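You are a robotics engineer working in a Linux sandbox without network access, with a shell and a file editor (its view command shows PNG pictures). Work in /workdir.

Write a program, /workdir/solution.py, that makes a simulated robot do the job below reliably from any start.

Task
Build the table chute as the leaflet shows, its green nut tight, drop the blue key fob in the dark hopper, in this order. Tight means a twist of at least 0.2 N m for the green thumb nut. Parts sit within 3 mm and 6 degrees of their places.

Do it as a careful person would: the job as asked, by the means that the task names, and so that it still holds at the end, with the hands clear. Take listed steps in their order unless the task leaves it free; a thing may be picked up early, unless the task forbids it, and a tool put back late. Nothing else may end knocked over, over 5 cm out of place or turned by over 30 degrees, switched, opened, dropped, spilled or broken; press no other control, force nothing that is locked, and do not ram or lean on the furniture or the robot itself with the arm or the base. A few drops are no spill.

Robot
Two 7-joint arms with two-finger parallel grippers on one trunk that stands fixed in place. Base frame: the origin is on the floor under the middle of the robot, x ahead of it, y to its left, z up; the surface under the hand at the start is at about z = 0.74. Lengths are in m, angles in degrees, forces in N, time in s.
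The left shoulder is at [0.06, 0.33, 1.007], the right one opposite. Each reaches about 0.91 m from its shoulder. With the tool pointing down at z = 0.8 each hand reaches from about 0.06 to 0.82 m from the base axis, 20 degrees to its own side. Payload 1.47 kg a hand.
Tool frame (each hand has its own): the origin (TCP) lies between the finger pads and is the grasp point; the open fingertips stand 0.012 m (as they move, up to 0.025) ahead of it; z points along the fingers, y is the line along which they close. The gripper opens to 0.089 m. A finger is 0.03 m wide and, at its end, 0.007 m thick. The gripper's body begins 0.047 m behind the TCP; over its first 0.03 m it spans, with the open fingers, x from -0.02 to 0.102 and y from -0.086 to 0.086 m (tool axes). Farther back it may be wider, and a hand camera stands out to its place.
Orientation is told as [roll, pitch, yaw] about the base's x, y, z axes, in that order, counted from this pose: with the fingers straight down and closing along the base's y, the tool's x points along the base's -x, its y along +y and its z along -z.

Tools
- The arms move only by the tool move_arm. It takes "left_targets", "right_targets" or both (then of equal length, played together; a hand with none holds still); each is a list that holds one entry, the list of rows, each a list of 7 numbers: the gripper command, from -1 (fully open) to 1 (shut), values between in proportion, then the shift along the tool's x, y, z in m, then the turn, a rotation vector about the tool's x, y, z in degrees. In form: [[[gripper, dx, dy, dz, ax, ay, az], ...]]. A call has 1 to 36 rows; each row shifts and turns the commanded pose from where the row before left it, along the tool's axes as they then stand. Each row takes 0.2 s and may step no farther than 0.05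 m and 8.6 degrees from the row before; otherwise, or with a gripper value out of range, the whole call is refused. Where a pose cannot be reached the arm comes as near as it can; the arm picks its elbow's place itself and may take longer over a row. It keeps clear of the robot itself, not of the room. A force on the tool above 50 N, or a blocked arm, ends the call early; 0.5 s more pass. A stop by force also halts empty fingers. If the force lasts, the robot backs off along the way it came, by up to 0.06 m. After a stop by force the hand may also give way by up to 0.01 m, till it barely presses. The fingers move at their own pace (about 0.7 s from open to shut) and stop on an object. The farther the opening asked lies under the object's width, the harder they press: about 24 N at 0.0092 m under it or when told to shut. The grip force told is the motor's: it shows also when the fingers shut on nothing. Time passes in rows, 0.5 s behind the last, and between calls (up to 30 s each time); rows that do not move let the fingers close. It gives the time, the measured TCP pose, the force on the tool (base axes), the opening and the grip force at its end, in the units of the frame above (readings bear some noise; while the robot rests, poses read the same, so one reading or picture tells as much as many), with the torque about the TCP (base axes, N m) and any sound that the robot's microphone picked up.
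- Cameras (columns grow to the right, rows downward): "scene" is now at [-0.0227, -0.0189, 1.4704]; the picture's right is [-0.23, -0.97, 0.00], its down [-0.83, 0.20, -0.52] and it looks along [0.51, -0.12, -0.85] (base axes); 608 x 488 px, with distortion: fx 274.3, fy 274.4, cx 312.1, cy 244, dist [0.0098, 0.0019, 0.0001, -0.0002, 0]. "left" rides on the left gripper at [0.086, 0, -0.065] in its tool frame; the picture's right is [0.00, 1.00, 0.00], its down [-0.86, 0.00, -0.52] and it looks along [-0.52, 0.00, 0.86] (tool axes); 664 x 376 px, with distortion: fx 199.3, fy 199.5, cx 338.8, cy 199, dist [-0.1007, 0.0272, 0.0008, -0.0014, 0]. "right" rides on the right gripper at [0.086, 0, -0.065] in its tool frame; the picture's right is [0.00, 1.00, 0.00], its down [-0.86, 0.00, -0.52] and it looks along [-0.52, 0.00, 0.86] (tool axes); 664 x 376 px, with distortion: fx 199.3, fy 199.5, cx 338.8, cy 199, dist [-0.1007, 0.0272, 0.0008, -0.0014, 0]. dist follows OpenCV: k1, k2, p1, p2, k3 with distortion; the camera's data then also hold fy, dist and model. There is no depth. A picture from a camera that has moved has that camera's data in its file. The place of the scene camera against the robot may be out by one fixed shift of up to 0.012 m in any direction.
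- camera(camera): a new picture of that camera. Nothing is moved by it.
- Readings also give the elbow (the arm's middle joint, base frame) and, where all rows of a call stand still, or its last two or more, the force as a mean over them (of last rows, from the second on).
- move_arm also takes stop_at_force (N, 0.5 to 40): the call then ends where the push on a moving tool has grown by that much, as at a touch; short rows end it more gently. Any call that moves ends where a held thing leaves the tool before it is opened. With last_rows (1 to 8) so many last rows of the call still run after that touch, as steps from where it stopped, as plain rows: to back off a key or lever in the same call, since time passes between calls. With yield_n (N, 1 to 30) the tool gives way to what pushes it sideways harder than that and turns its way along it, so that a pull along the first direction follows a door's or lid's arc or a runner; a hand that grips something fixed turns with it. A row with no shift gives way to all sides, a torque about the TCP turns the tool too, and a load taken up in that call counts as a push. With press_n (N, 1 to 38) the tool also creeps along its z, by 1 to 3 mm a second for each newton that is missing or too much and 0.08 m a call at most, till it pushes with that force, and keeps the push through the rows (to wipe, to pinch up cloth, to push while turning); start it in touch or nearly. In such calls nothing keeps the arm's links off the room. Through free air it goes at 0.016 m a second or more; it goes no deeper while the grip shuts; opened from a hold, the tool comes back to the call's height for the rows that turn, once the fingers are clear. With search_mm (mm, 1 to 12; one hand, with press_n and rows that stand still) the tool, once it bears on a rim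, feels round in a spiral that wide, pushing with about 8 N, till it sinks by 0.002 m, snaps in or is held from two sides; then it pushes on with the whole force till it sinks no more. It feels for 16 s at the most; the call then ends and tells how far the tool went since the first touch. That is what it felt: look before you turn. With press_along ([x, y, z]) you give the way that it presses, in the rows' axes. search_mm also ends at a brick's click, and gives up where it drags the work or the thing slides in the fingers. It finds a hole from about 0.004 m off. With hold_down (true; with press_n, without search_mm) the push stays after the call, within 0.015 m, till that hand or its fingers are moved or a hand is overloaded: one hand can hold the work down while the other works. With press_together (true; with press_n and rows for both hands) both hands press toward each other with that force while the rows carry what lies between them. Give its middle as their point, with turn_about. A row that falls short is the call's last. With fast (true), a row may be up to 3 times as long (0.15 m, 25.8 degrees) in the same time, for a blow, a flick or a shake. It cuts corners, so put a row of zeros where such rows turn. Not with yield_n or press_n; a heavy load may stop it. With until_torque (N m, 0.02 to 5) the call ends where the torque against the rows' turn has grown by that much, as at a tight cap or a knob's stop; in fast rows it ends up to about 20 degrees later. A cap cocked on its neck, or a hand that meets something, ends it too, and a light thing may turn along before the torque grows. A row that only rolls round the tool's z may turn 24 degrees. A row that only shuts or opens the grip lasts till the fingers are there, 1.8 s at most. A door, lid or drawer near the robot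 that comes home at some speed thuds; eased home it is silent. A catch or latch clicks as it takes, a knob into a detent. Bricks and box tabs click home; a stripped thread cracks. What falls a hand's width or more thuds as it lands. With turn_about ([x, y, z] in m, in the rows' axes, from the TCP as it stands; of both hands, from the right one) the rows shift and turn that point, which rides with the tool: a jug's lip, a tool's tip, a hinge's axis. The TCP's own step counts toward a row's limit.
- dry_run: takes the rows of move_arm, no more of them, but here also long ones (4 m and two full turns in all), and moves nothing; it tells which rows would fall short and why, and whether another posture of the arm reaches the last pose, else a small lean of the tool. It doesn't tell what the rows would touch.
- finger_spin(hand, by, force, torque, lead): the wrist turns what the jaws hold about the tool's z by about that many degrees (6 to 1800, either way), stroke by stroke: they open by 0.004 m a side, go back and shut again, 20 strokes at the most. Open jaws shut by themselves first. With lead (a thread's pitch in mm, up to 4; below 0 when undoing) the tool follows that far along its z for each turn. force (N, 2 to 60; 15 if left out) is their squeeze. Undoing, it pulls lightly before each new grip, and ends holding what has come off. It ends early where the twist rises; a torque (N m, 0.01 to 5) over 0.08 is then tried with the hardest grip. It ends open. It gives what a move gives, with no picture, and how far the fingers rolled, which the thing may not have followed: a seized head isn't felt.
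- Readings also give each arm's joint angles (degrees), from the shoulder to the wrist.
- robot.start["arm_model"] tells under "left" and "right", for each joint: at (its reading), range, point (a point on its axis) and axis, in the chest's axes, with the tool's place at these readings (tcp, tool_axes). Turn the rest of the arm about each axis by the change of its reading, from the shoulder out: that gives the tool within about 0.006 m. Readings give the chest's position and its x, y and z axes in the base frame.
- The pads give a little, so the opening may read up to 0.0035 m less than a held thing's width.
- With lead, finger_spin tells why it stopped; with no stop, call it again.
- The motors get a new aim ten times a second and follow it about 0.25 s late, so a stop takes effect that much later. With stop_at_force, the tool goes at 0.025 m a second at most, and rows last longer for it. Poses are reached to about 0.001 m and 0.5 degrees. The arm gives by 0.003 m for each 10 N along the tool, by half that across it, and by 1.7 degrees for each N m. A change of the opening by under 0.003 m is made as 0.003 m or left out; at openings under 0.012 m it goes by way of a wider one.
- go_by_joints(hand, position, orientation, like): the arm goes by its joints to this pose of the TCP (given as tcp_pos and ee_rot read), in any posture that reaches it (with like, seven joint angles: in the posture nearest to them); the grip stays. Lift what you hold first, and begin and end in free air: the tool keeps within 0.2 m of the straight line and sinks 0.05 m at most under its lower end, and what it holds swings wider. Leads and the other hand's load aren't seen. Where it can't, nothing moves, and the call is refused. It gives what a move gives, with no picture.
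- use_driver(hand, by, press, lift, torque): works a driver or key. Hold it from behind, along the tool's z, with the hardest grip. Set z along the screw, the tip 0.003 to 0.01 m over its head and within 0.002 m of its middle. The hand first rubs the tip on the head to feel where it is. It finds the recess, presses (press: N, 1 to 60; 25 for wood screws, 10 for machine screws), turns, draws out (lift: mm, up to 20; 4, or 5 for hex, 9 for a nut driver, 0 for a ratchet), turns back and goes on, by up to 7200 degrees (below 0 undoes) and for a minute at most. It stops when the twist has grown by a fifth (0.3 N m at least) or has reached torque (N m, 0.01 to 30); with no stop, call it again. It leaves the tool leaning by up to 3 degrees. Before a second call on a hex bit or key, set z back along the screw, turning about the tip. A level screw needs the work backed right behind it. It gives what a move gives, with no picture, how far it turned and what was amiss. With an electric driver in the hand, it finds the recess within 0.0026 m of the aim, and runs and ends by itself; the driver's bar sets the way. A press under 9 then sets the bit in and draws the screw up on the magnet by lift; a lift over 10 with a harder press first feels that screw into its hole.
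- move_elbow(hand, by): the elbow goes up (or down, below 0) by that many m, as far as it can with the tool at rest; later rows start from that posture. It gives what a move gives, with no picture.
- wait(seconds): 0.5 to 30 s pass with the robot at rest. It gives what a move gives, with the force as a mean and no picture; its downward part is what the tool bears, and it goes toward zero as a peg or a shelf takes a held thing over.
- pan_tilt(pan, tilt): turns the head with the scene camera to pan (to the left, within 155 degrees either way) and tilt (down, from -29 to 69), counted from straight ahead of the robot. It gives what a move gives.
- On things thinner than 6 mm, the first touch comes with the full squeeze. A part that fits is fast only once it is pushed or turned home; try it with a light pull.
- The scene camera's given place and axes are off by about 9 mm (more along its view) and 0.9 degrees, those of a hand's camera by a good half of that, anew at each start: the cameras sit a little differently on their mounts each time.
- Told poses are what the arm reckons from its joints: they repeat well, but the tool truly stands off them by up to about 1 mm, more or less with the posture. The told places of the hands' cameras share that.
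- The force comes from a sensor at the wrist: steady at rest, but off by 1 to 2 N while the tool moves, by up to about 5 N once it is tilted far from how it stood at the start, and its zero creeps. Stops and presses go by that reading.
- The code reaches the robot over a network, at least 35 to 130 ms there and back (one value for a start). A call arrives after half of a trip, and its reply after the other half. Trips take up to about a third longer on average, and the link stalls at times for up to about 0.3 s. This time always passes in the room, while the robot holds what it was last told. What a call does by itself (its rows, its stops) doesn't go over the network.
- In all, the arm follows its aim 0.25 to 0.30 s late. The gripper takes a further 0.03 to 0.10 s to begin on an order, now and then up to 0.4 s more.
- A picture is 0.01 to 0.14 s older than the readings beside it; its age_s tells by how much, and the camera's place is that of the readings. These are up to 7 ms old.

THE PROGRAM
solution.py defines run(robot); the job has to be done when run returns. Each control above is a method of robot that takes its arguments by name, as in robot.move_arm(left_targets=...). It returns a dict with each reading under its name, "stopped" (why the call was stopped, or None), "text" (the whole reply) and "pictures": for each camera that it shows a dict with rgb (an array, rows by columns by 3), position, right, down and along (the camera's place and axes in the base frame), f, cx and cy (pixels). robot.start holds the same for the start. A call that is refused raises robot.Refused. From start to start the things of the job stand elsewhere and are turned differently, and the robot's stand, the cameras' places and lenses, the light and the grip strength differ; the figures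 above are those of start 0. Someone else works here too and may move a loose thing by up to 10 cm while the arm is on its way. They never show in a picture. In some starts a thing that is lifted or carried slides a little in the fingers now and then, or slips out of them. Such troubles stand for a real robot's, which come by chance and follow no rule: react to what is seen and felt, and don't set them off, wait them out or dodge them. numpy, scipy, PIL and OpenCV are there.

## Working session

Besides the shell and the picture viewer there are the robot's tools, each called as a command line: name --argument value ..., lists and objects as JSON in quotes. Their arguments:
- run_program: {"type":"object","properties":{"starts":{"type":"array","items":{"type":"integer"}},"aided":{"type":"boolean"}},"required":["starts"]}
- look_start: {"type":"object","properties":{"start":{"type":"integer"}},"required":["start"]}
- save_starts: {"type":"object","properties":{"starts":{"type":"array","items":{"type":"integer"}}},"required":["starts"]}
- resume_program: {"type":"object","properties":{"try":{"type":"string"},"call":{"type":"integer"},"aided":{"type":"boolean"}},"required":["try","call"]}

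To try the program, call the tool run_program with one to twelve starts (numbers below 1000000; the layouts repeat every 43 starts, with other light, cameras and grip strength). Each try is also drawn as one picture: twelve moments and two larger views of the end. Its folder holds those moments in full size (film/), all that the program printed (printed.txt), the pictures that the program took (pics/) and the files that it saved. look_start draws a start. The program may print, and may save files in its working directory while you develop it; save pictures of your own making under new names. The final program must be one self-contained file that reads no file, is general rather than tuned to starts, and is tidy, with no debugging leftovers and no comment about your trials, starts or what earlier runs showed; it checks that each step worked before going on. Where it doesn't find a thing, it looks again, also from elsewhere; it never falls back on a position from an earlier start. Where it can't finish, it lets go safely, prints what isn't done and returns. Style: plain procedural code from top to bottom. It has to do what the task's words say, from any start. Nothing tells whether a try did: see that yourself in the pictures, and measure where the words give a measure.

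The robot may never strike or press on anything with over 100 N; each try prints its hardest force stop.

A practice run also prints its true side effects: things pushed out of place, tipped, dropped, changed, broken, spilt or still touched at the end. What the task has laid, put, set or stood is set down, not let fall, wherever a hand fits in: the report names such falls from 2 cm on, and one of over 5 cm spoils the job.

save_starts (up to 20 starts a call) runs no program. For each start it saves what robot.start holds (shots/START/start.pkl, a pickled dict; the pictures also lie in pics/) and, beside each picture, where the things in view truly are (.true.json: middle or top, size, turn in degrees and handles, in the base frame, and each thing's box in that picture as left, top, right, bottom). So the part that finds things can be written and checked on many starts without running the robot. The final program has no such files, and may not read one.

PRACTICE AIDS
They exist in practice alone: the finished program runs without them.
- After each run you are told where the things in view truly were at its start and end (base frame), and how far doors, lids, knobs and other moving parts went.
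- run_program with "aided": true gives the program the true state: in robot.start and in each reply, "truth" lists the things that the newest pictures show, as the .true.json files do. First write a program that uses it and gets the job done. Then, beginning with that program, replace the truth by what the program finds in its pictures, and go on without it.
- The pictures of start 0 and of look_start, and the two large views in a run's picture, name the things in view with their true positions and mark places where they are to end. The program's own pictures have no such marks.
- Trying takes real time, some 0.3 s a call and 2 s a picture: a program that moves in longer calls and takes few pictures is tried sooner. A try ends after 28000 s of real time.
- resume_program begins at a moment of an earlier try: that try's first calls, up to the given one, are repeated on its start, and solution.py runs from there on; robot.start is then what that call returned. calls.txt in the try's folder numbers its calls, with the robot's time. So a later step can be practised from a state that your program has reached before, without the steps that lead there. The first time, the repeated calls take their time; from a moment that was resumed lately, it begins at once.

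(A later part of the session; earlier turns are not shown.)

```bash
cd /workdir && ls -la . src dev data && wc -l src/*.py && cat src/a_head.py src/b_solid.py src/c_arm.py
```

```text
.:
total 76
drwxr-xr-x 10 agent agent  4096 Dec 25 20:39 .
drwxr-xr-x 22 root  root   4096 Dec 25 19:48 ..
drwxr-xr-x  2 agent agent  4096 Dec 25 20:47 data
drwxr-xr-x  2 agent agent  4096 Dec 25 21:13 dev
drwxr-xr-x  2 agent agent  4096 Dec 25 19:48 pics
drwxr-xr-x 17 agent agent  4096 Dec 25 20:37 runs
drwxr-xr-x 45 agent agent  4096 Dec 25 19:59 shots
-rw-r--r--  1 agent agent 35759 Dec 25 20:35 solution.py
drwxr-xr-x  2 agent agent  4096 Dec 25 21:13 src
drwxr-xr-x  3 agent agent  4096 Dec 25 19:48 start0
drwxr-xr-x  2 agent agent  4096 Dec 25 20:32 view

data:
total 87992
drwxr-xr-x  2 agent agent    4096 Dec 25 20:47 .
drwxr-xr-x 10 agent agent    4096 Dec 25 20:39 ..
-rw-r--r--  1 agent agent     619 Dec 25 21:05 cal_0.pkl
-rw-r--r--  1 agent agent     619 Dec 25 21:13 cal_11.pkl
-rw-r--r--  1 agent agent     619 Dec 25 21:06 cal_14.pkl
-rw-r--r--  1 agent agent     619 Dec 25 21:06 cal_17.pkl
-rw-r--r--  1 agent agent     619 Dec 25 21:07 cal_22.pkl
-rw-r--r--  1 agent agent     619 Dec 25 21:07 cal_23.pkl
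-rw-r--r--  1 agent agent     619 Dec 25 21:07 cal_30.pkl
-rw-r--r--  1 agent agent     619 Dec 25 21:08 cal_32.pkl
-rw-r--r--  1 agent agent     619 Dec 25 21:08 cal_38.pkl
-rw-r--r--  1 agent agent     619 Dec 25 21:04 cal_4.pkl
-rw-r--r--  1 agent agent     619 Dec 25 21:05 cal_7.pkl
-rw-r--r--  1 agent agent     619 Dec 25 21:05 cal_9.pkl
-rw-r--r--  1 agent agent    2863 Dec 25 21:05 pl_0.pkl
-rw-r--r--  1 agent agent    2863 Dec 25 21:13 pl_11.pkl
-rw-r--r--  1 agent agent    2863 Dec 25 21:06 pl_14.pkl
-rw-r--r--  1 agent agent    2863 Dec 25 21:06 pl_17.pkl
-rw-r--r--  1 agent agent    2863 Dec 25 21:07 pl_22.pkl
-rw-r--r--  1 agent agent    2863 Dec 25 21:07 pl_23.pkl
-rw-r--r--  1 agent agent    2863 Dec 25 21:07 pl_30.pkl
-rw-r--r--  1 agent agent    2863 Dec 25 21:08 pl_32.pkl
-rw-r--r--  1 agent agent    2863 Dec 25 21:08 pl_38.pkl
-rw-r--r--  1 agent agent    2863 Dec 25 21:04 pl_4.pkl
-rw-r--r--  1 agent agent    2863 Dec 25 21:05 pl_7.pkl
-rw-r--r--  1 agent agent    2863 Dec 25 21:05 pl_9.pkl
-rw-r--r--  1 agent agent 7496515 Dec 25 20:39 survey_0.pkl
-rw-r--r--  1 agent agent 7496515 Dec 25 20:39 survey_11.pkl
-rw-r--r--  1 agent agent 7496515 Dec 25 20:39 survey_14.pkl
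-rw-r--r--  1 agent agent 7496515 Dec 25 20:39 survey_17.pkl
-rw-r--r--  1 agent agent 7496515 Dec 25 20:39 survey_22.pkl
-rw-r--r--  1 agent agent 7496515 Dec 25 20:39 survey_23.pkl
-rw-r--r--  1 agent agent 7496515 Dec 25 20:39 survey_30.pkl
-rw-r--r--  1 agent agent 7496515 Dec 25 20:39 survey_32.pkl
-rw-r--r--  1 agent agent 7496515 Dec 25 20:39 survey_38.pkl
-rw-r--r--  1 agent agent 7496515 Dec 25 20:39 survey_4.pkl
-rw-r--r--  1 agent agent 7496515 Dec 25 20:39 survey_7.pkl
-rw-r--r--  1 agent agent 7496515 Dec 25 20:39 survey_9.pkl

dev:
total 180
drwxr-xr-x  2 agent agent  4096 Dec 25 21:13 .
drwxr-xr-x 10 agent agent  4096 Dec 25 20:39 ..
-rw-r--r--  1 agent agent  4918 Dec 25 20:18 P2.pkl
-rw-r--r--  1 agent agent 10435 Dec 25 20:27 P3.pkl
-rw-r--r--  1 agent agent   400 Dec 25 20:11 cam.py
-rw-r--r--  1 agent agent  2914 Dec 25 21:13 env.py
-rw-r--r--  1 agent agent  1074 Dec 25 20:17 f1.py
-rw-r--r--  1 agent agent  1207 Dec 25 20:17 f2.py
-rw-r--r--  1 agent agent  1850 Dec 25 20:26 f3.py
-rw-r--r--  1 agent agent  1887 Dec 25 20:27 h1.py
-rw-r--r--  1 agent agent   762 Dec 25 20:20 k1.py
-rw-r--r--  1 agent agent  1233 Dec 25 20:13 kin0.py
-rw-r--r--  1 agent agent   285 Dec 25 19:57 m1.py
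-rw-r--r--  1 agent agent   411 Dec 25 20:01 m2.py
-rw-r--r--  1 agent agent   567 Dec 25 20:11 m3.py
-rw-r--r--  1 agent agent   941 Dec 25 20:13 m4.py
-rw-r--r--  1 agent agent   673 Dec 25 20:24 m5.py
-rw-r--r--  1 agent agent   418 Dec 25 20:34 m6.py
-rw-r--r--  1 agent agent   321 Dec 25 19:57 mont.py
-rw-r--r--  1 agent agent   335 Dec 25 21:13 p1.py
-rw-r--r--  1 agent agent  2186 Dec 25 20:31 plates.pkl
-rw-r--r--  1 agent agent   740 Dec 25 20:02 q.py
-rw-r--r--  1 agent agent  7713 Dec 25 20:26 shape.py
-rw-r--r--  1 agent agent  3776 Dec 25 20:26 shapes.py
-rw-r--r--  1 agent agent  1055 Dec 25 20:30 t1.py
-rw-r--r--  1 agent agent   677 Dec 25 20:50 t10.py
-rw-r--r--  1 agent agent   476 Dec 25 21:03 t11.py
-rw-r--r--  1 agent agent   813 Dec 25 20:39 t2.py
-rw-r--r--  1 agent agent   925 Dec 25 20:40 t3.py
-rw-r--r--  1 agent agent   875 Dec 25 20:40 t4.py
-rw-r--r--  1 agent agent   674 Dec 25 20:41 t5.py
-rw-r--r--  1 agent agent   974 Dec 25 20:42 t6.py
-rw-r--r--  1 agent agent  1872 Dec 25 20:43 t7.py
-rw-r--r--  1 agent agent  1668 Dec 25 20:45 t8.py
-rw-r--r--  1 agent agent  2827 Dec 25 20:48 t9.py
-rw-r--r--  1 agent agent   507 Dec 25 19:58 tab.py
-rw-r--r--  1 agent agent   919 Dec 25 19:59 x1.py
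-rw-r--r--  1 agent agent  2219 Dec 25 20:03 x2.py
-rw-r--r--  1 agent agent  2942 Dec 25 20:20 x3.py
-rw-r--r--  1 agent agent  2008 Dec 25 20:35 x4.py
-rw-r--r--  1 agent agent  2133 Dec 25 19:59 xlib.py

src:
total 80
drwxr-xr-x  2 agent agent  4096 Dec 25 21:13 .
drwxr-xr-x 10 agent agent  4096 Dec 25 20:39 ..
-rw-r--r--  1 agent agent  2020 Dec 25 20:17 a_head.py
-rw-r--r--  1 agent agent  5453 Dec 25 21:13 b_solid.py
-rw-r--r--  1 agent agent  4786 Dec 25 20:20 c_arm.py
-rw-r--r--  1 agent agent  8379 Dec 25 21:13 d_models.py
-rw-r--r--  1 agent agent 12241 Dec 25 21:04 e_vision.py
-rw-r--r--  1 agent agent  2514 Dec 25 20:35 f_motion.py
-rw-r--r--  1 agent agent 10484 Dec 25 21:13 g_find.py
-rw-r--r--  1 agent agent 10701 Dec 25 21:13 h_plan.py
   74 src/a_head.py
  115 src/b_solid.py
   88 src/c_arm.py
  158 src/d_models.py
  229 src/e_vision.py
   80 src/f_motion.py
  191 src/g_find.py
  198 src/h_plan.py
 1133 total
"""Builds the table chute from its leaflet, tightens its nut and drops the key fob in its hopper.

Every thing is a small solid model. The hand cameras fit these models to the edges in their
pictures, a planner picks grips that the arms reach without touching anything else, and each
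part is felt home and then looked at before the next one is fetched.
"""
import cv2
import numpy as np
from scipy.spatial import ConvexHull
from scipy.spatial.transform import Rotation

MM = 0.001
UP = np.array([0.0, 0.0, 1.0])
FINGERS_DOWN = np.diag([-1.0, 1.0, -1.0])
HANDS = ("left", "right")


# ---------------------------------------------------------------- poses (4 x 4 matrices)

def pose_of(place=(0, 0, 0), axes=None):
    pose = np.eye(4)
    pose[:3, 3] = place
    if axes is not None:
        pose[:3, :3] = axes
    return pose


def shift(x=0.0, y=0.0, z=0.0):
    return pose_of((x, y, z))


def turn(axis, degrees):
    c, s = np.cos(np.radians(degrees)), np.sin(np.radians(degrees))
    i, j = {"x": (1, 2), "y": (2, 0), "z": (0, 1)}[axis]
    pose = np.eye(4)
    pose[i, i], pose[i, j], pose[j, i], pose[j, j] = c, -s, s, c
    return pose


def inverse(pose):
    return pose_of(-pose[:3, :3].T @ pose[:3, 3], pose[:3, :3].T)


def carry(pose, points):
    return points @ pose[:3, :3].T + pose[:3, 3]


def raised(pose, height):
    return shift(z=height) @ pose


def from_step(step):
    """The pose for a shift (m) followed by a rotation vector (rad)."""
    return pose_of(step[:3], cv2.Rodrigues(np.array(step[3:6], float))[0])


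def to_step(pose):
    return np.r_[pose[:3, 3], Rotation.from_matrix(pose[:3, :3]).as_rotvec()]


def apart(a, b):
    """Distance (m) and angle (degrees) between two poses."""
    step = to_step(inverse(a) @ b)
    return np.linalg.norm(step[:3]), np.degrees(np.linalg.norm(step[3:]))


def heading(pose):
    return np.degrees(np.arctan2(pose[1, 0], pose[0, 0]))


def unit(vectors):
    return vectors / np.maximum(np.linalg.norm(vectors, axis=-1, keepdims=True), 1e-12)


# ---------------------------------------------------------------- solids: unions of convex pieces

def box(x0, x1, y0, y1, z0, z1):
    return np.array([(x, y, z) for x in (x0, x1) for y in (y0, y1) for z in (z0, z1)], float)


def upright(outline, z0, z1):
    return np.array([(x, y, z) for z in (z0, z1) for x, y in outline], float)


def sideways(profile, y0, y1):
    return np.array([(x, y, z) for y in (y0, y1) for x, z in profile], float)


def circle(radius, count, x=0.0, y=0.0):
    angles = np.arange(count) * 2 * np.pi / count
    return np.c_[x + radius * np.cos(angles), y + radius * np.sin(angles)]


def cut_corners(x0, x1, y0, y1, cut):
    return [(x0 + cut, y0), (x1 - cut, y0), (x1, y0 + cut), (x1, y1 - cut),
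            (x1 - cut, y1), (x0 + cut, y1), (x0, y1 - cut), (x0, y0 + cut)]


def walls(x, y, levels):
    """Four walls round (x, y). A level is (z, inner half x, inner half y, outer half x, outer half y)."""
    corners = [(1, 1), (-1, 1), (-1, -1), (1, -1), (1, 1)]
    return [np.array([(x + sx * level[k], y + sy * level[k + 1], level[0])
                      for sx, sy in corners[side:side + 2] for level in levels for k in (1, 3)])
            for side in range(4)]


def convex_piece(corners):
    """The planes of a convex piece, and its edges as (corner, corner, plane, plane)."""
    hull = ConvexHull(corners)
    planes, face_of = [], []
    for plane in hull.equations:
        same = [k for k, known in enumerate(planes) if plane[:3] @ known[:3] > 0.99995]
        if not same:
            planes.append(plane)
        face_of.append(same[0] if same else len(planes) - 1)
    edges = []
    for k, triangle in enumerate(hull.simplices):
        for corner, other in enumerate(hull.neighbors[k]):
            if other > k and face_of[other] != face_of[k]:
                edges.append((*np.delete(triangle, corner), face_of[k], face_of[other]))
    return np.array(planes), edges


def depth_in(model, points):
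    """How far each point lies outside the solid (below 0: inside)."""
    heights = points @ model["planes"][:, :3].T + model["planes"][:, 3]
    return np.maximum.reduceat(heights, model["first"], axis=1).min(axis=1)


def solid(pieces, spacing=2.0, marks=()):
    """A model from convex pieces (mm), with sample points along the edges that show.

    Marks are further lines on its faces, each as (one end, other end, the face's normal).
    """
    pieces = [piece * MM for piece in pieces]
    hulls = [convex_piece(piece) for piece in pieces]
    corners = np.vstack(pieces)
    middle = (corners.min(axis=0) + corners.max(axis=0)) / 2
    model = {"corners": corners, "middle": middle, "half": corners.max(axis=0) - middle,
             "radius": np.linalg.norm(corners - middle, axis=1).max(),
             "cuts": np.cumsum([len(piece) for piece in pieces[:-1]]),
             "planes": np.vstack([planes for planes, _ in hulls]),
             "first": np.cumsum([0] + [len(planes) for planes, _ in hulls[:-1]])}
    lines = [(piece[a], piece[b], planes[left, :3], planes[right, :3], 0)
             for piece, (planes, edges) in zip(pieces, hulls) for a, b, left, right in edges]
    lines += [(np.array(a) * MM, np.array(b) * MM, normal, normal, 1) for a, b, normal in marks]
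    rows = []
    for a, b, left, right, is_mark in lines:
        count = int(round(np.linalg.norm(b - a) / (spacing * MM)))
        rows += [np.r_[a + (k + 0.5) / count * (b - a), unit(b - a), left, right, is_mark] for k in range(count)]
    points, along, left, right, is_mark = np.split(np.array(rows), [3, 6, 9, 12], axis=1)
    is_mark = is_mark[:, 0] > 0
    shows, seam = np.zeros((2, len(points)), bool)
    for face, other in ((left, right), (right, left)):
        inward = 0.3 * MM * unit(face * np.sum(face * other, axis=1, keepdims=True) - other)
        above = 0.05 * MM * face
        bare = depth_in(model, points + inward + above) > 0
        flush = (depth_in(model, points - inward + above) > 0) & (depth_in(model, points - inward - above) < 0)
        shows |= bare
        seam |= bare & flush
    keep = np.flatnonzero(shows & ~seam | is_mark)
    keep = keep[np.sort(np.unique(np.round(points[keep] / (0.2 * MM)), axis=0, return_index=True)[1])]
    model.update(points=points[keep], along=along[keep], left=left[keep], right=right[keep],
                 sharp=(is_mark | (np.sum(left * right, axis=1) < 0.85))[keep])
    return model


def hidden_by(model, eye, points):
    """Which points the solid hides from the eye; both are given in the solid's frame."""
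    start = model["planes"][:, :3] @ eye + model["planes"][:, 3] + 0.1 * MM
    slope = (points - eye) @ model["planes"][:, :3].T
    slope[np.abs(slope) < 1e-12] = 1e-12
    reach = -start / slope
    enter = np.maximum.reduceat(np.where(slope < 0, reach, 0.0), model["first"], axis=1)
    leave = np.minimum.reduceat(np.where(slope > 0, reach, 1.0), model["first"], axis=1)
    return (enter < leave).any(axis=1)


def edges_seen(model, eye):
    """The edge samples that an eye in the solid's frame sees, and which of them are outlines."""
    sight = unit(eye - model["points"])
    left, right = np.sum(sight * model["left"], axis=1), np.sum(sight * model["right"], axis=1)
    outline = left * right < 0
    crease = (np.minimum(left, right) > 0.12) & model["sharp"]
    index = np.flatnonzero(outline | crease)
    index = index[~hidden_by(model, eye, model["points"][index])]
    return index, outline[index]


# ---------------------------------------------------------------- the arms' geometry

def spins(axis, angles):
    """Rotation matrices about y or z for an array of angles (rad)."""
    c, s = np.cos(angles), np.sin(angles)
    out = np.zeros(np.shape(angles) + (3, 3))
    i, j, k = (2, 0, 1) if axis == "y" else (0, 1, 2)
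    out[..., i, i], out[..., i, j], out[..., j, i], out[..., j, j], out[..., k, k] = c, -s, s, c, 1.0
    return out


def arm_geometry(start, hand):
    """The arm's joints and tool at zero joint angles, counted from its shoulder."""
    told = start["arm_model"][hand]
    moved, points, axes = np.eye(4), [], []
    for angle, point, axis in zip(told["at"], np.array(told["point"]), unit(np.array(told["axis"]))):
        points.append(carry(moved, point))
        axes.append(moved[:3, :3] @ axis)
        moved = moved @ shift(*point) @ from_step(np.r_[0, 0, 0, -np.radians(angle) * axis]) @ shift(*-point)
    in_plane = np.array([1.0, 0.0, 1.0])
    return {"shoulder": points[0] + start["chest position"], "signs": np.sign(np.sum(axes, axis=1)),
            "elbow": (points[3] - points[0]) * in_plane, "forearm": (points[5] - points[3]) * in_plane,
            "reach": (carry(moved, np.array(told["tcp"])) - points[5]) * in_plane,
            "tool": np.round(moved[:3, :3] @ np.array(told["tool_axes"]).T), "range": np.array(told["range"])}


def arm_poses(arm, joints):
    """Tool poses, elbows and wrists for rows of joint angles."""
    a = np.radians(np.atleast_2d(joints)) * arm["signs"]
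    upper = spins("z", a[:, 0]) @ spins("y", a[:, 1]) @ spins("z", a[:, 2])
    fore = upper @ spins("y", a[:, 3])
    palm = fore @ spins("z", a[:, 4]) @ spins("y", a[:, 5])
    elbows = arm["shoulder"] + upper @ arm["elbow"]
    wrists = elbows + fore @ arm["forearm"]
    tools = np.tile(np.eye(4), (len(a), 1, 1))
    tools[:, :3, :3] = palm @ spins("z", a[:, 6]) @ arm["tool"]
    tools[:, :3, 3] = wrists + palm @ arm["reach"]
    return tools, elbows, wrists


def all_postures(arm, tool):
    """Joint angles that reach the tool pose, solved in closed form for each angle of the last joint."""
    last = np.radians(np.arange(-170.0, 171.0, 2.0))
    palm = tool[:3, :3] @ arm["tool"].T @ spins("z", -last)
    wrist = tool[:3, 3] - palm @ arm["reach"] - arm["shoulder"]
    upper, fore = arm["elbow"], arm["forearm"]
    bend = (np.sum(wrist ** 2, axis=1) - upper @ upper - fore @ fore) / (2 * np.linalg.norm(upper) * np.linalg.norm(fore))
    fourth = np.arccos(np.clip(bend, -1, 1)) + np.arctan2(upper[0], upper[2]) - np.arctan2(fore[0], fore[2])
    in_fore = spins("y", -fourth) @ upper + fore
    in_palm = np.einsum("nji,nj->ni", palm, wrist)
    sine = -in_palm[:, 1] / in_fore[:, 0]
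    ok = (np.abs(bend) < 0.985) & (np.abs(sine) < 1)
    last, palm, fourth, in_fore, in_palm, sine = last[ok], palm[ok], fourth[ok], in_fore[ok], in_palm[ok], sine[ok]
    found = []
    for fifth in (np.arcsin(sine), np.pi - np.arcsin(sine)):
        sixth = np.arctan2(in_fore[:, 0] * np.cos(fifth), in_fore[:, 2]) - np.arctan2(in_palm[:, 0], in_palm[:, 2])
        top = palm @ spins("y", -sixth) @ spins("z", -fifth) @ spins("y", -fourth)
        for way in (1, -1):
            found.append(np.c_[np.arctan2(way * top[:, 1, 2], way * top[:, 0, 2]),
                               way * np.arccos(np.clip(top[:, 2, 2], -1, 1)),
                               np.arctan2(way * top[:, 2, 1], -way * top[:, 2, 0]), fourth, fifth, sixth, last])
    joints = (np.degrees(np.vstack(found)) * arm["signs"] + 180) % 360 - 180
    return joints[((joints > arm["range"][:, 0] + 5) & (joints < arm["range"][:, 1] - 5)).all(axis=1)]


def posture_costs(arm, joints):
    """Low for an arm with its elbow up, away from the trunk, from its stops and from full stretch."""
    _, elbows, wrists = arm_poses(arm, joints)
    slack = np.minimum(joints - arm["range"][:, 0], arm["range"][:, 1] - joints)
    cost = np.sum(np.maximum(30 - slack, 0) ** 2, axis=1) / 250
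    cost += (joints[:, 2] / 60) ** 2 + (joints[:, 4] / 50) ** 2 + (joints[:, 0] / 150) ** 2
    cost += (np.maximum(50 - joints[:, 3], 0) / 12) ** 2
    cost += (np.maximum(1.12 - elbows[:, 2], 0) / 0.03) ** 2 + (np.maximum(0.9 - wrists[:, 2], 0) / 0.03) ** 2
    return cost + (np.maximum(0.22 - np.linalg.norm(elbows[:, :2], axis=1), 0) / 0.02) ** 2


def best_posture(arm, tool, near=None):
    """The easiest joint angles for a tool pose and their cost, or (None, inf)."""
    joints = all_postures(arm, tool)
    if not len(joints):
        return None, np.inf
    cost = posture_costs(arm, joints)
    if near is not None:
        cost = cost + np.sum(((joints - near) / 60) ** 2, axis=1)
    best = np.argmin(cost)
    return (joints[best], cost[best]) if cost[best] < 12 else (None, np.inf)
```

```bash
cd /workdir && cat src/d_models.py src/f_motion.py
```

```text
# ---------------------------------------------------------------- the kit and the hand (sizes in mm)

SOCKET_Y = {"short pillar": 94.0, "medium pillar": 161.0, "tall pillar": 228.0}
PILLAR_HEIGHT = {"short pillar": 66.0, "medium pillar": 102.0, "tall pillar": 145.0}
PILLAR_UNDER = {"low section": "short pillar", "medium section": "medium pillar", "high section": "tall pillar"}
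PLATE_TOP, BOARD_TOP = 8.0, 6.0
MAST_X, MAST_Y, MAST_TOP, TENON_TOP, STUD_TOP = 80.0, 228.0, 226.0, 239.0, 249.0
SIGN_SLOT, GUARD_SLOT = (-51.0, 161.0), (0.0, -88.3)
HOPPER_HOLE, HOPPER_ARM, HOPPER_RIM = 81.7, 14.0, 44.0
NUT_HEIGHT = 13.0
RACKED = {"print board": {"fob": -74.8, "sign": 67.8}, "pillar board": {"tall pillar": -60.0, "medium pillar": 0.0}}


def pocket(x, y, inner, outer, z0, z1):
    return walls(x, y, [(z, *inner, *outer) for z in (z0, z1)])


def bar(x, y, z0, z1):
    """A 20 mm profile and the lips of its four grooves."""
    lips = [[(x + 9.9 * a - side * b, y + 9.9 * b + side * a, z) for z in (z0, z1)] + [(a, b, 0)]
            for a, b in ((1, 0), (0, 1), (-1, 0), (0, -1)) for side in (2.3, -2.3)]
    return [box(x - 9.9, x + 9.9, y - 9.9, y + 9.9, z0, z1)], lips


def plate_model():
    pieces, lips = bar(MAST_X, MAST_Y, PLATE_TOP, MAST_TOP)
    pieces += [upright(cut_corners(-79.9, 79.9, -98.4, 263, 3), 0, PLATE_TOP), box(79.9, 102.6, 200, 255, 0, PLATE_TOP),
               upright(cut_corners(MAST_X - 6.8, MAST_X + 6.8, MAST_Y - 6.8, MAST_Y + 6.8, 0.1), MAST_TOP, TENON_TOP),
               upright(circle(2.8, 8, MAST_X, MAST_Y), TENON_TOP, STUD_TOP)]
    for y in SOCKET_Y.values():
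        pieces += pocket(0, y, (10.6, 10.6), (13.6, 13.6), PLATE_TOP, 27.5)
    pieces += pocket(*SIGN_SLOT, (2.9, 31.2), (5.5, 33.7), PLATE_TOP, 18.3)
    pieces += pocket(*GUARD_SLOT, (20.6, 5.0), (23.5, 7.5), PLATE_TOP, 24.5)
    return solid(pieces, 4.0, lips)


def section_model(back, wall_top, floor):
    """A slide section; x runs downhill and the origin lies under its socket."""
    profile = [(back, 0), (32.4, 0)] + wall_top
    pieces = [sideways(profile, 25, 27.8), sideways(profile, -27.8, -25),
              sideways([(-32.4, 0), (32.4, 0), (32.4, 8), (-32.4, floor)], -25, 25)]
    if back < -32.4:
        pieces.append(box(back, -32.4, -25, 25, 0, wall_top[-1][1]))
    return solid(pieces, 2.5)


def hopper_model():
    near, far = HOPPER_HOLE - 7.5, HOPPER_HOLE + 7.5
    throat = (14.3, 24, 24, 27.7, 27.7)
    pieces = walls(0, 0, [(0, *throat[1:]), throat]) + walls(0, 0, [throat, (HOPPER_RIM, 37.8, 37.8, 41.4, 41.4)])
    pieces += [box(-16, 16, 27.7, near, 0, HOPPER_ARM), box(-16, 16, far, 97.6, 0, HOPPER_ARM),
               box(-16, -7.5, near, far, 0, HOPPER_ARM), box(7.5, 16, near, far, 0, HOPPER_ARM)]
    return solid(pieces, 2.5)


def guard_model():
    """The guard stands on its tab, and its head leans toward +y."""
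    levels = [(0, 20.1, 0), (35.3, 20.1, 0), (54.2, 29, 0), (84.4, 29, 13.7), (90.4, 23, 16.4)]
    rings = [[(side * half, y + skin, z) for side in (1, -1) for skin in (-2.8, 2.8)] for z, half, y in levels]
    return solid([np.array(sum(rings[a:b], []), float) for a, b in ((0, 2), (1, 3), (2, 5))])


def dish_body():
    inner, outer = circle(71, 16), circle(76.5, 16)
    return solid([upright(outer, 0, 3)] + [upright([inner[k - 1], inner[k], outer[k - 1], outer[k]], 3, 49.5)
                                           for k in range(16)], 6.0)


def kit_models():
    stations = (32.4, 16.2, 0, -16.2, -32.4)
    bow = [(10.4 + 22 * np.cos(a), 60.8 + 22 * np.sin(a)) for a in np.linspace(0, np.pi / 2, 6)]
    pillar_board = [upright(cut_corners(-90, 90, -29.7, 29.7, 3), 0, BOARD_TOP)]
    for x in (-60, 0, 60):
        pillar_board += pocket(x, 0, (11.6, 11.6), (14.2, 14.2), BOARD_TOP, 22.2)
    print_board = [upright(cut_corners(-109.7, 109.7, -36, 36, 3), 0, BOARD_TOP)]
    print_board += pocket(-74.8, 0, (23.7, 4.1), (26.3, 6.6), BOARD_TOP, 11.5)
    print_board += pocket(-5, 0, (21.3, 6), (24.2, 8.7), BOARD_TOP, 21.7)
    print_board += pocket(67.8, 0, (31.1, 4), (33.6, 6.2), BOARD_TOP, 14)
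    models = {
        "plate": plate_model(), "hopper": hopper_model(), "guard": guard_model(),
        "low section": section_model(-32.4, list(zip(stations, (36.4, 47.9, 57.1, 64, 68.2))), 40.3),
        "medium section": section_model(-32.4, list(zip(stations, (36.6, 49.9, 61, 69.6, 75.2))), 47.3),
        "high section": section_model(-35.6, bow + [(-35.6, 82.8)], 50.5),
        "nut": solid([upright(circle(13.6, 24), 0, NUT_HEIGHT)], 1.2),
        "sign": solid([box(-30, 30, -2.4, 2.4, 0, 33.5)]),
        "fob": solid([sideways(cut_corners(-22.3, 22.3, 0, 18.6, 2.5), -2.8, 2.8)]),
        "pillar board": solid(pillar_board, 3.0), "print board": solid(print_board, 3.0),
        "dish": solid([upright(circle(74, 48), 47.5, 48.5)], 4.8),
        "leaflet": solid([sideways([(-96, 0), (96, 0), (49, 276)], -210, 210)], 6.0)}
    for name, height in PILLAR_HEIGHT.items():
        pieces, lips = bar(0, 0, 0, height)
        models[name] = solid(pieces, 2.5, lips)
    for board, pieces in (("pillar board", pillar_board), ("print board", print_board)):
        models["full " + board] = solid(pieces + [models[name]["corners"] / MM + (x, 0, BOARD_TOP)
                                                  for name, x in RACKED[board].items()], 3.0)
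    return models


def knuckle(width):
    """Where a finger's main joint stands (y, z in the tool frame, mm) at this opening (mm)."""
    y = width / 2 + 26
    return y, np.sqrt(55 ** 2 - (y - 35) ** 2) - 90.9


def fingertip(width):
    """How far the fingertips stand ahead of the TCP (mm)."""
    return knuckle(width)[1] + 61


def slab(outline, half):
    return np.array([(x, y, z) for x in (-half, half) for y, z in outline], float)


def hand_model(width):
    """The gripper with its camera and wrist at an opening (mm), in the tool frame."""
    key = round(width)
    if key not in HAND_MODELS:
        (y, z), pad = knuckle(key), key / 2
        finger = [box(-15.5, 15.5, pad, pad + 7, z + 18, z + 61),
                  slab([(pad + 3, z + 10), (y + 8, z - 7), (y + 8, z + 5), (pad + 11, z + 52), (pad + 3, z + 52)], 8),
                  slab([(y + 8, z), (y - 8, z), (28, -90), (38, -98), (y / 2 + 33, z / 2 - 52)], 9),
                  slab([(y - 8, z + 21), (y - 22, z + 17), (14, -72), (27, -80), (y + 6, z)], 15.5)]
        body = np.vstack([upright(cut_corners(-20, 20, -47, 47, 8), -47, -60),
                          upright(cut_corners(-26, 26, -53, 53, 12), -80, -85), upright(circle(39, 8), -135, -150)])
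        camera = sideways([(98, -60), (76, -73), (88, -94), (111, -81)], -16, 16)
        HAND_MODELS[key] = solid(finger + [piece * (1, -1, 1) for piece in finger] + [
            body, upright(circle(44, 8), -150, -230), sideways([(30, -125), (36, -133), (100, -85), (94, -77)], -7, 7),
            camera], 7.0)
    return HAND_MODELS[key]


def pad_model(width):
    """The two finger plates alone: the mark by which a hand camera learns how it sits on its mount."""
    z = knuckle(width)[1]
    return solid([box(-15.5, 15.5, side * width / 2, side * (width / 2 + 6.2), z + 20, z + 61) for side in (1, -1)])


def stances_of(name):
    """The ways in which a thing can rest on level ground, its usual one first."""
    sides = [(1, 0, 0), (-1, 0, 0), (0, 1, 0), (0, -1, 0)]
    downs = {"guard": [(0, 0.984, -0.178), (0, -1, 0)], "sign": [(0, 0, -1), (0, 1, 0)], "fob": [(0, 0, -1), (0, 1, 0)],
             "hopper": [(0, 0, -1), (0, 0, 1), (0.95, 0, -0.3), (-0.95, 0, -0.3)],
             **{pillar: [(0, 0, -1), (1, 0, 0)] for pillar in PILLAR_HEIGHT},
             **{section: [(0, 0, -1)] + sides for section in PILLAR_UNDER}}.get(name, [])
    turns = [pose_of(axes=Rotation.align_vectors([-UP], [down])[0].as_matrix()) for down in downs]
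    stances = [raised(pose, -carry(pose, MODELS[name]["corners"])[:, 2].min()) for pose in turns] or [np.eye(4)]
    head_over_an_edge = shift(z=2.8 * MM) @ turn("x", -90)
    return stances + [head_over_an_edge] * (name == "guard")


HAND_MODELS = {}
MODELS = kit_models()
BODIES = {**MODELS, "dish": dish_body()}
STANCES = {name: stances_of(name) for name in MODELS}
PLACES = {}         # the pose of each thing that has been found, in the base frame
MOUNTS = {}         # for each hand camera: its true pose in the frame that the robot tells for it


# ---------------------------------------------------------------- moving a hand

OPEN = 89.0
ARMS, GRIPS, READING = {}, {}, {}


def note(reply):
    READING.update(reply)
    return reply


def tool_of(hand):
    spin = Rotation.from_euler("xyz", READING[hand + "_ee_rot"], degrees=True)
    return pose_of(READING[hand + "_tcp_pos"], spin.as_matrix() @ FINGERS_DOWN)


def joints_of(hand):
    return np.array(READING[hand + "_joint angles"], float)


def width_of(hand):
    return READING[hand + "_grip_width"] / MM


def force_of(hand):
    return np.array(READING[hand + "_force"], float)


def between(start, end, share):
    """The pose at this share of the straight way from start to end."""
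    return start @ from_step(share * to_step(inverse(start) @ end))


def row(hand, step=np.zeros(6)):
    return [float(1 - 2 * GRIPS[hand] / OPEN), *map(float, step[:3]), *map(float, np.degrees(step[3:]))]


def send(robot, hand, rows, **guards):
    return note(robot.move_arm(**{hand + "_targets": [rows]}, **guards))


def glide(robot, hand, *targets, pace=0.045, **guards):
    """Moves the tool on straight lines through the targets; tells whether it got there unstopped."""
    poses = [tool_of(hand)]
    for target in targets:
        start = poses[-1]
        distance, angle = apart(start, target)
        count = int(max(distance / pace, angle / 8)) + 1
        poses += [between(start, target, (k + 1) / count) for k in range(count)]
    rows = [row(hand, to_step(inverse(a) @ b)) for a, b in zip(poses, poses[1:])]
    for first in range(0, len(rows), 36):
        if send(robot, hand, rows[first:first + 36], **guards)["stopped"]:
            return False
    return True


def swing(robot, hand, target, joints):
    """Moves the arm by its joints; tells whether it got there."""
    angles = Rotation.from_matrix(target[:3, :3] @ FINGERS_DOWN).as_euler("xyz", degrees=True)
    try:
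        reply = note(robot.go_by_joints(hand=hand, position=target[:3, 3].tolist(), orientation=angles.tolist(),
                                        like=joints.tolist()))
    except robot.Refused:
        return False
    return not reply["stopped"]


def set_grip(robot, hand, width):
    GRIPS[hand] = float(np.clip(width, 0, OPEN))
    send(robot, hand, [row(hand)])


def look(robot, hand):
    return make_view(hand, robot.camera(camera=hand)["pictures"][hand], tool_of(hand), width_of(hand))


def fingers_down(x, y, z, yaw):
    return shift(x, y, z) @ turn("z", yaw) @ pose_of(axes=FINGERS_DOWN)
```

```bash
cd /workdir && cat src/e_vision.py
```

```text
# ---------------------------------------------------------------- pictures

def make_view(hand, picture, tool, width):
    """A picture of a hand camera, with the hand's pose and opening (mm) when it was taken."""
    u, _, vt = np.linalg.svd(np.stack([picture["right"], picture["down"], picture["along"]], axis=1))
    image = cv2.GaussianBlur(np.asarray(picture["rgb"], np.float32), (0, 0), 0.7)
    view = {"hand": hand, "image": image, "told": pose_of(picture["position"], u @ vt), "tool": tool, "width": width,
            "lens": (picture["f"], picture.get("fy", picture["f"]), picture["cx"], picture["cy"]),
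            "dist": np.array(picture.get("dist", np.zeros(5)), float), "maps": {}}
    view["clear"] = clear_of_hand(view)
    return view


def eye_of(view):
    return view["told"] @ MOUNTS[view["hand"]]


def project(view, points):
    """Pixels for points in the camera's frame; those behind it land far outside the picture."""
    fx, fy, cx, cy = view["lens"]
    k1, k2, p1, p2, _ = view["dist"]
    depth = np.maximum(points[..., 2], 1e-3)
    x, y = points[..., 0] / depth, points[..., 1] / depth
    r2 = np.minimum(x * x + y * y, 6.0)
    scale = 1 + k1 * r2 + k2 * r2 * r2
    return np.stack([fx * (x * scale + 2 * p1 * x * y + p2 * (r2 + 2 * x * x)) + cx,
                     fy * (y * scale + p1 * (r2 + 2 * y * y) + 2 * p2 * x * y) + cy], axis=-1)


def pixels_of(view, points):
    return project(view, carry(inverse(eye_of(view)), points))


def look_up(table, pixels):
    """The values of a per-pixel table at these pixels; its border stands for all that lies outside."""
    column = np.clip(pixels[..., 0] + 0.5, 0, table.shape[1] - 1).astype(int)
    row = np.clip(pixels[..., 1] + 0.5, 0, table.shape[0] - 1).astype(int)
    return table[row, column]


def clear_of_hand(view):
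    """1 where the picture shows neither its own rim nor its own hand, with room for an uncertain mount."""
    clear = np.zeros(view["image"].shape[:2], np.uint8)
    clear[5:-5, 5:-5] = 1
    hand = hand_model(view["width"])
    points = carry(inverse(eye_of(view)) @ view["tool"], hand["corners"])
    for piece in np.split(points, hand["cuts"])[:8]:
        outline = cv2.convexHull(project(view, piece[piece[:, 2] > 0.01]).astype(np.int32))
        cv2.fillConvexPoly(clear, outline, 0)
        cv2.polylines(clear, [outline], True, 0, 10)
    clear[int(view["lens"][3] + 0.62 * view["lens"][1]):] = 0
    return clear


def edge_field(view, blur):
    """The picture's edges as a field of (cos, sin) of twice their direction, strong ones counting about 1."""
    if blur not in view["maps"]:
        dx, dy = (cv2.Sobel(view["image"], -1, *order, scale=1 / 8) for order in ((1, 0), (0, 1)))
        field = np.dstack([np.mean(dx * dx - dy * dy, axis=2), np.mean(2 * dx * dy, axis=2)])
        power = np.linalg.norm(field, axis=2, keepdims=True)
        field /= np.sqrt(power) * (np.sqrt(power) + 8) + 8
        view["maps"][blur] = cv2.GaussianBlur(field * view["clear"][..., None], (0, 0), blur)
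    return view["maps"][blur]


def colour_map(view, colour):
    """How much each pixel has the named colour (0 to 1), judged against the table's own colour."""
    if "table" not in view["maps"]:
        around = carry(PLACES["plate"], np.mgrid[-0.18:0.2:0.01, -0.4:0.65:0.01, 0:1].reshape(3, -1).T)
        pixels = pixels_of(view, around)
        samples = look_up(view["image"], pixels)[look_up(view["clear"], pixels) > 0]
        samples = samples if len(samples) > 50 else view["image"].reshape(-1, 3)
        light = samples.sum(axis=1)
        table = np.median(samples[light >= np.median(light)], axis=0)
        red, green, blue = np.moveaxis(np.log((view["image"] + 8) / (table + 8)), 2, 0)
        bright, tint = (red + green + blue) / 3, blue - red
        marks = {"dark": np.minimum((-0.85 - bright) / 0.25, np.minimum(tint - 0.04, 0.55 - tint) / 0.08),
                 "grey": np.minimum((bright + 1.1) / 0.2, np.minimum(tint - 0.14, 0.6 - tint) / 0.08),
                 "orange": (red - green - 0.3) / 0.15,
                 "green": np.minimum(green - red - 0.35, green - blue + 0.1) / 0.15,
                 "blue": np.minimum(tint - 0.7, blue - green - 0.3) / 0.15,
                 "table": np.minimum((0.13 - np.abs(tint) - np.abs(green - red)) / 0.05, (bright + 1.0) / 0.2)}
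        view["maps"].update({name: np.clip(mark + 0.5, 0, 1) for name, mark in marks.items()})
    return view["maps"][colour]


# ---------------------------------------------------------------- fitting models to edges

def visible_edges(view, model, pose, blockers=(), in_hand=False):
    """Edge samples in view: their indices, pixels, normals in the picture, and which are outlines."""
    eye = eye_of(view)
    to_camera = inverse(eye) @ pose
    index, outline = edges_seen(model, inverse(to_camera)[:3, 3])
    points = carry(to_camera, model["points"][index])
    pixels = project(view, points)
    if in_hand:
        height, width = view["clear"].shape
        keep = (np.abs(pixels - (width / 2, height / 2)) < (width / 2 - 5, height / 2 - 5)).all(axis=1)
    else:
        keep = look_up(view["clear"], pixels) > 0
    keep &= points[:, 2] > 0.02
    for other, other_pose in blockers:
        to_other = inverse(other_pose)
        lens, targets = carry(to_other, eye[:3, 3]), carry(to_other @ eye, points)
        sight, offset = unit(targets - lens), other["middle"] - lens
        test = keep & (offset @ offset - (sight @ offset) ** 2 < other["radius"] ** 2)
        if test.any():
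            keep[test] = ~hidden_by(other, lens, targets[test])
    index, points, pixels = index[keep], points[keep], pixels[keep]
    along = unit(project(view, points + 1e-4 * model["along"][index] @ to_camera[:3, :3].T) - pixels)
    return index, pixels, along[:, ::-1] * (-1, 1), outline[keep]


def find_edges(view, pixels, normals, outline, reach):
    """For each sample, how far along its normal the picture's edge lies, and a weight (0: none there).

    A sample looks no farther than half way to the model's next edge, and inner edges that lie too
    close to another to be told apart are left out; these get the weight -1.
    """
    along = normals[:, ::-1] * (1, -1)
    across = normals @ pixels.T - np.sum(normals * pixels, axis=1, keepdims=True)
    beside = along @ pixels.T - np.sum(along * pixels, axis=1, keepdims=True)
    parallel = (np.abs(beside) < 2) & (np.abs(normals @ normals.T) > 0.9)
    before = np.where(parallel & (across < -0.35), across, -99).max(axis=1)
    behind = np.where(parallel & (across > 0.35), across, 99).min(axis=1)
    steps = np.arange(-reach - 1.5, reach + 1.6, 0.5)
    profile = 0
    for side in (-1, 0, 1):
        spots = ((pixels + side * along)[:, None] + steps[:, None] * normals[:, None]).astype(np.float32)
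        profile = profile + cv2.remap(view["image"], spots[..., 0], spots[..., 1], cv2.INTER_CUBIC,
                                      borderMode=cv2.BORDER_REPLICATE) / 3
    slope = np.sqrt(np.mean((profile[:, 2:] - profile[:, :-2]) ** 2, axis=2))
    steps, here = steps[2:-2], slope[:, 1:-1]
    peak = (here >= slope[:, :-2]) & (here > slope[:, 2:]) & (here > 2.0)
    peak &= steps > np.where(outline & (before > -2.5), -99, before / 2)[:, None]
    peak &= steps < np.where(outline & (behind < 2.5), 99, behind / 2)[:, None]
    merit = np.where(peak, np.sqrt(here) * np.exp(-0.5 * (steps / (0.6 * reach)) ** 2), 0)
    rows, best = np.arange(len(pixels)), merit.argmax(axis=1)
    a, b, c = slope[rows, best], slope[rows, best + 1], slope[rows, best + 2]
    offsets = steps[best] + 0.25 * (a - c) / np.minimum(a - 2 * b + c, -1e-6)
    weights = np.where(merit.max(axis=1) > 0, b / (b + 8), 0)
    return np.where(weights > 0, offsets, 0), np.where(outline | (np.minimum(-before, behind) > 2.2), weights, -1)


def edge_equations(view, model, pose, reach, blockers=(), in_hand=False):
    """Offsets (pixels), weights, and how the offsets answer to a step of the thing and of the camera."""
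    index, pixels, normals, outline = visible_edges(view, model, pose, blockers, in_hand)
    if len(index) < 4:
        return np.zeros(0), np.zeros(0), np.zeros((0, 6)), np.zeros((0, 6))
    offsets, weights = find_edges(view, pixels, normals, outline, reach)
    eye = eye_of(view)
    points = carry(inverse(eye) @ pose, model["points"][index])
    pull = np.stack([np.sum((project(view, points + 1e-5 * axis) - pixels) * normals, axis=1) / 1e-5
                     for axis in np.eye(3)], axis=1)
    base_pull, lever = pull @ eye[:3, :3].T, (model["points"][index] - model["middle"]) @ pose[:3, :3].T
    keep = weights >= 0
    return (offsets[keep], weights[keep], np.c_[base_pull, np.cross(lever, base_pull)][keep],
            -np.c_[pull, np.cross(points, pull)][keep])


def nudged(model, pose, step):
    """The pose after a step in base axes, turning about the thing's middle."""
    middle = carry(pose, model["middle"])
    return shift(*middle) @ from_step(step) @ shift(*-middle) @ pose


def robust_step(offsets, weights, slopes, stiffness, drift, reach):
    """The least-squares step that discounts stray edges; stiffness pulls the drift so far back to zero."""
    step = np.zeros(slopes.shape[1])
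    for scale in (1.0, 0.5, 0.35, 0.35):
        trust = weights / (1 + ((offsets - slopes @ step) / (scale * reach)) ** 2) ** 2
        step = np.linalg.solve(slopes.T @ (slopes * trust[:, None]) + stiffness,
                               slopes.T @ (trust * offsets) - stiffness @ drift)
    return step


def stiffness_of(millimetres, degrees, axes=np.eye(3)):
    """The prior of a fit, from the play along and about three axes."""
    frame = np.kron(np.eye(2), axes)
    return frame @ np.diag(1 / np.r_[np.array(millimetres) * MM, np.radians(degrees)] ** 2) @ frame.T


STANDING = stiffness_of((20, 20, 0.01), (0.005, 0.005, 20))
LOOSE = stiffness_of((20, 20, 8), (8, 8, 20))


def blockers_for(*names):
    return [(MODELS[name], pose) for name, pose in PLACES.items() if name not in names and name != "dish"]


def fit(model, pose, views, stiffness, blockers=(), reaches=(4, 3, 2, 2), in_hand=False):
    """The pose nearby that lays the model's edges on those in the views."""
    drift = np.zeros(6)
    for reach in reaches:
        parts = [edge_equations(view, model, pose, reach, blockers, in_hand) for view in views]
        offsets, weights, slopes = (np.concatenate([part[k] for part in parts]) for k in range(3))
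        step = robust_step(offsets, weights, slopes, stiffness, drift, reach)
        pose, drift = nudged(model, pose, step), drift + step
    return pose


def support(model, pose, views, blockers=(), in_hand=False):
    """How well the views bear the pose out (0 to 1); few edge samples count for little."""
    parts = [edge_equations(view, model, pose, 2, blockers, in_hand) for view in views]
    offsets, weights = (np.concatenate([part[k] for part in parts]) for k in range(2))
    agreed = np.minimum(weights / 0.5, 1) * np.exp(-0.5 * (offsets / 0.8) ** 2)
    return agreed.sum() / max(len(agreed), 80)


def sweep(model, poses, views, span, stride, blockers=(), blur=1.5, samples=110):
    """Slides each pose over a square of the table; gives (score, pose) of each one's best place, best first."""
    shifts = np.mgrid[-span:span + 1e-6:stride, -span:span + 1e-6:stride, 0:1].reshape(3, -1).T
    found = []
    for pose in poses:
        total, count = np.zeros(len(shifts)), 20
        for view in views:
            index, _, normals, _ = visible_edges(view, model, pose, blockers)
            some = slice(None, None, len(index) // samples + 1)
            index, normals = index[some], normals[some]
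            to_camera = inverse(eye_of(view))
            points = carry(to_camera @ pose, model["points"][index]) + (shifts @ to_camera[:3, :3].T)[:, None]
            field = look_up(edge_field(view, blur), project(view, points.astype(np.float32)))
            total += field[..., 0] @ (normals[:, 0] ** 2 - normals[:, 1] ** 2) + field[..., 1] @ (2 * normals.prod(axis=1))
            count += len(index)
        best = np.argmax(total)
        found.append((total[best] / count, shift(*shifts[best]) @ pose))
    return sorted(found, key=lambda entry: -entry[0])
```

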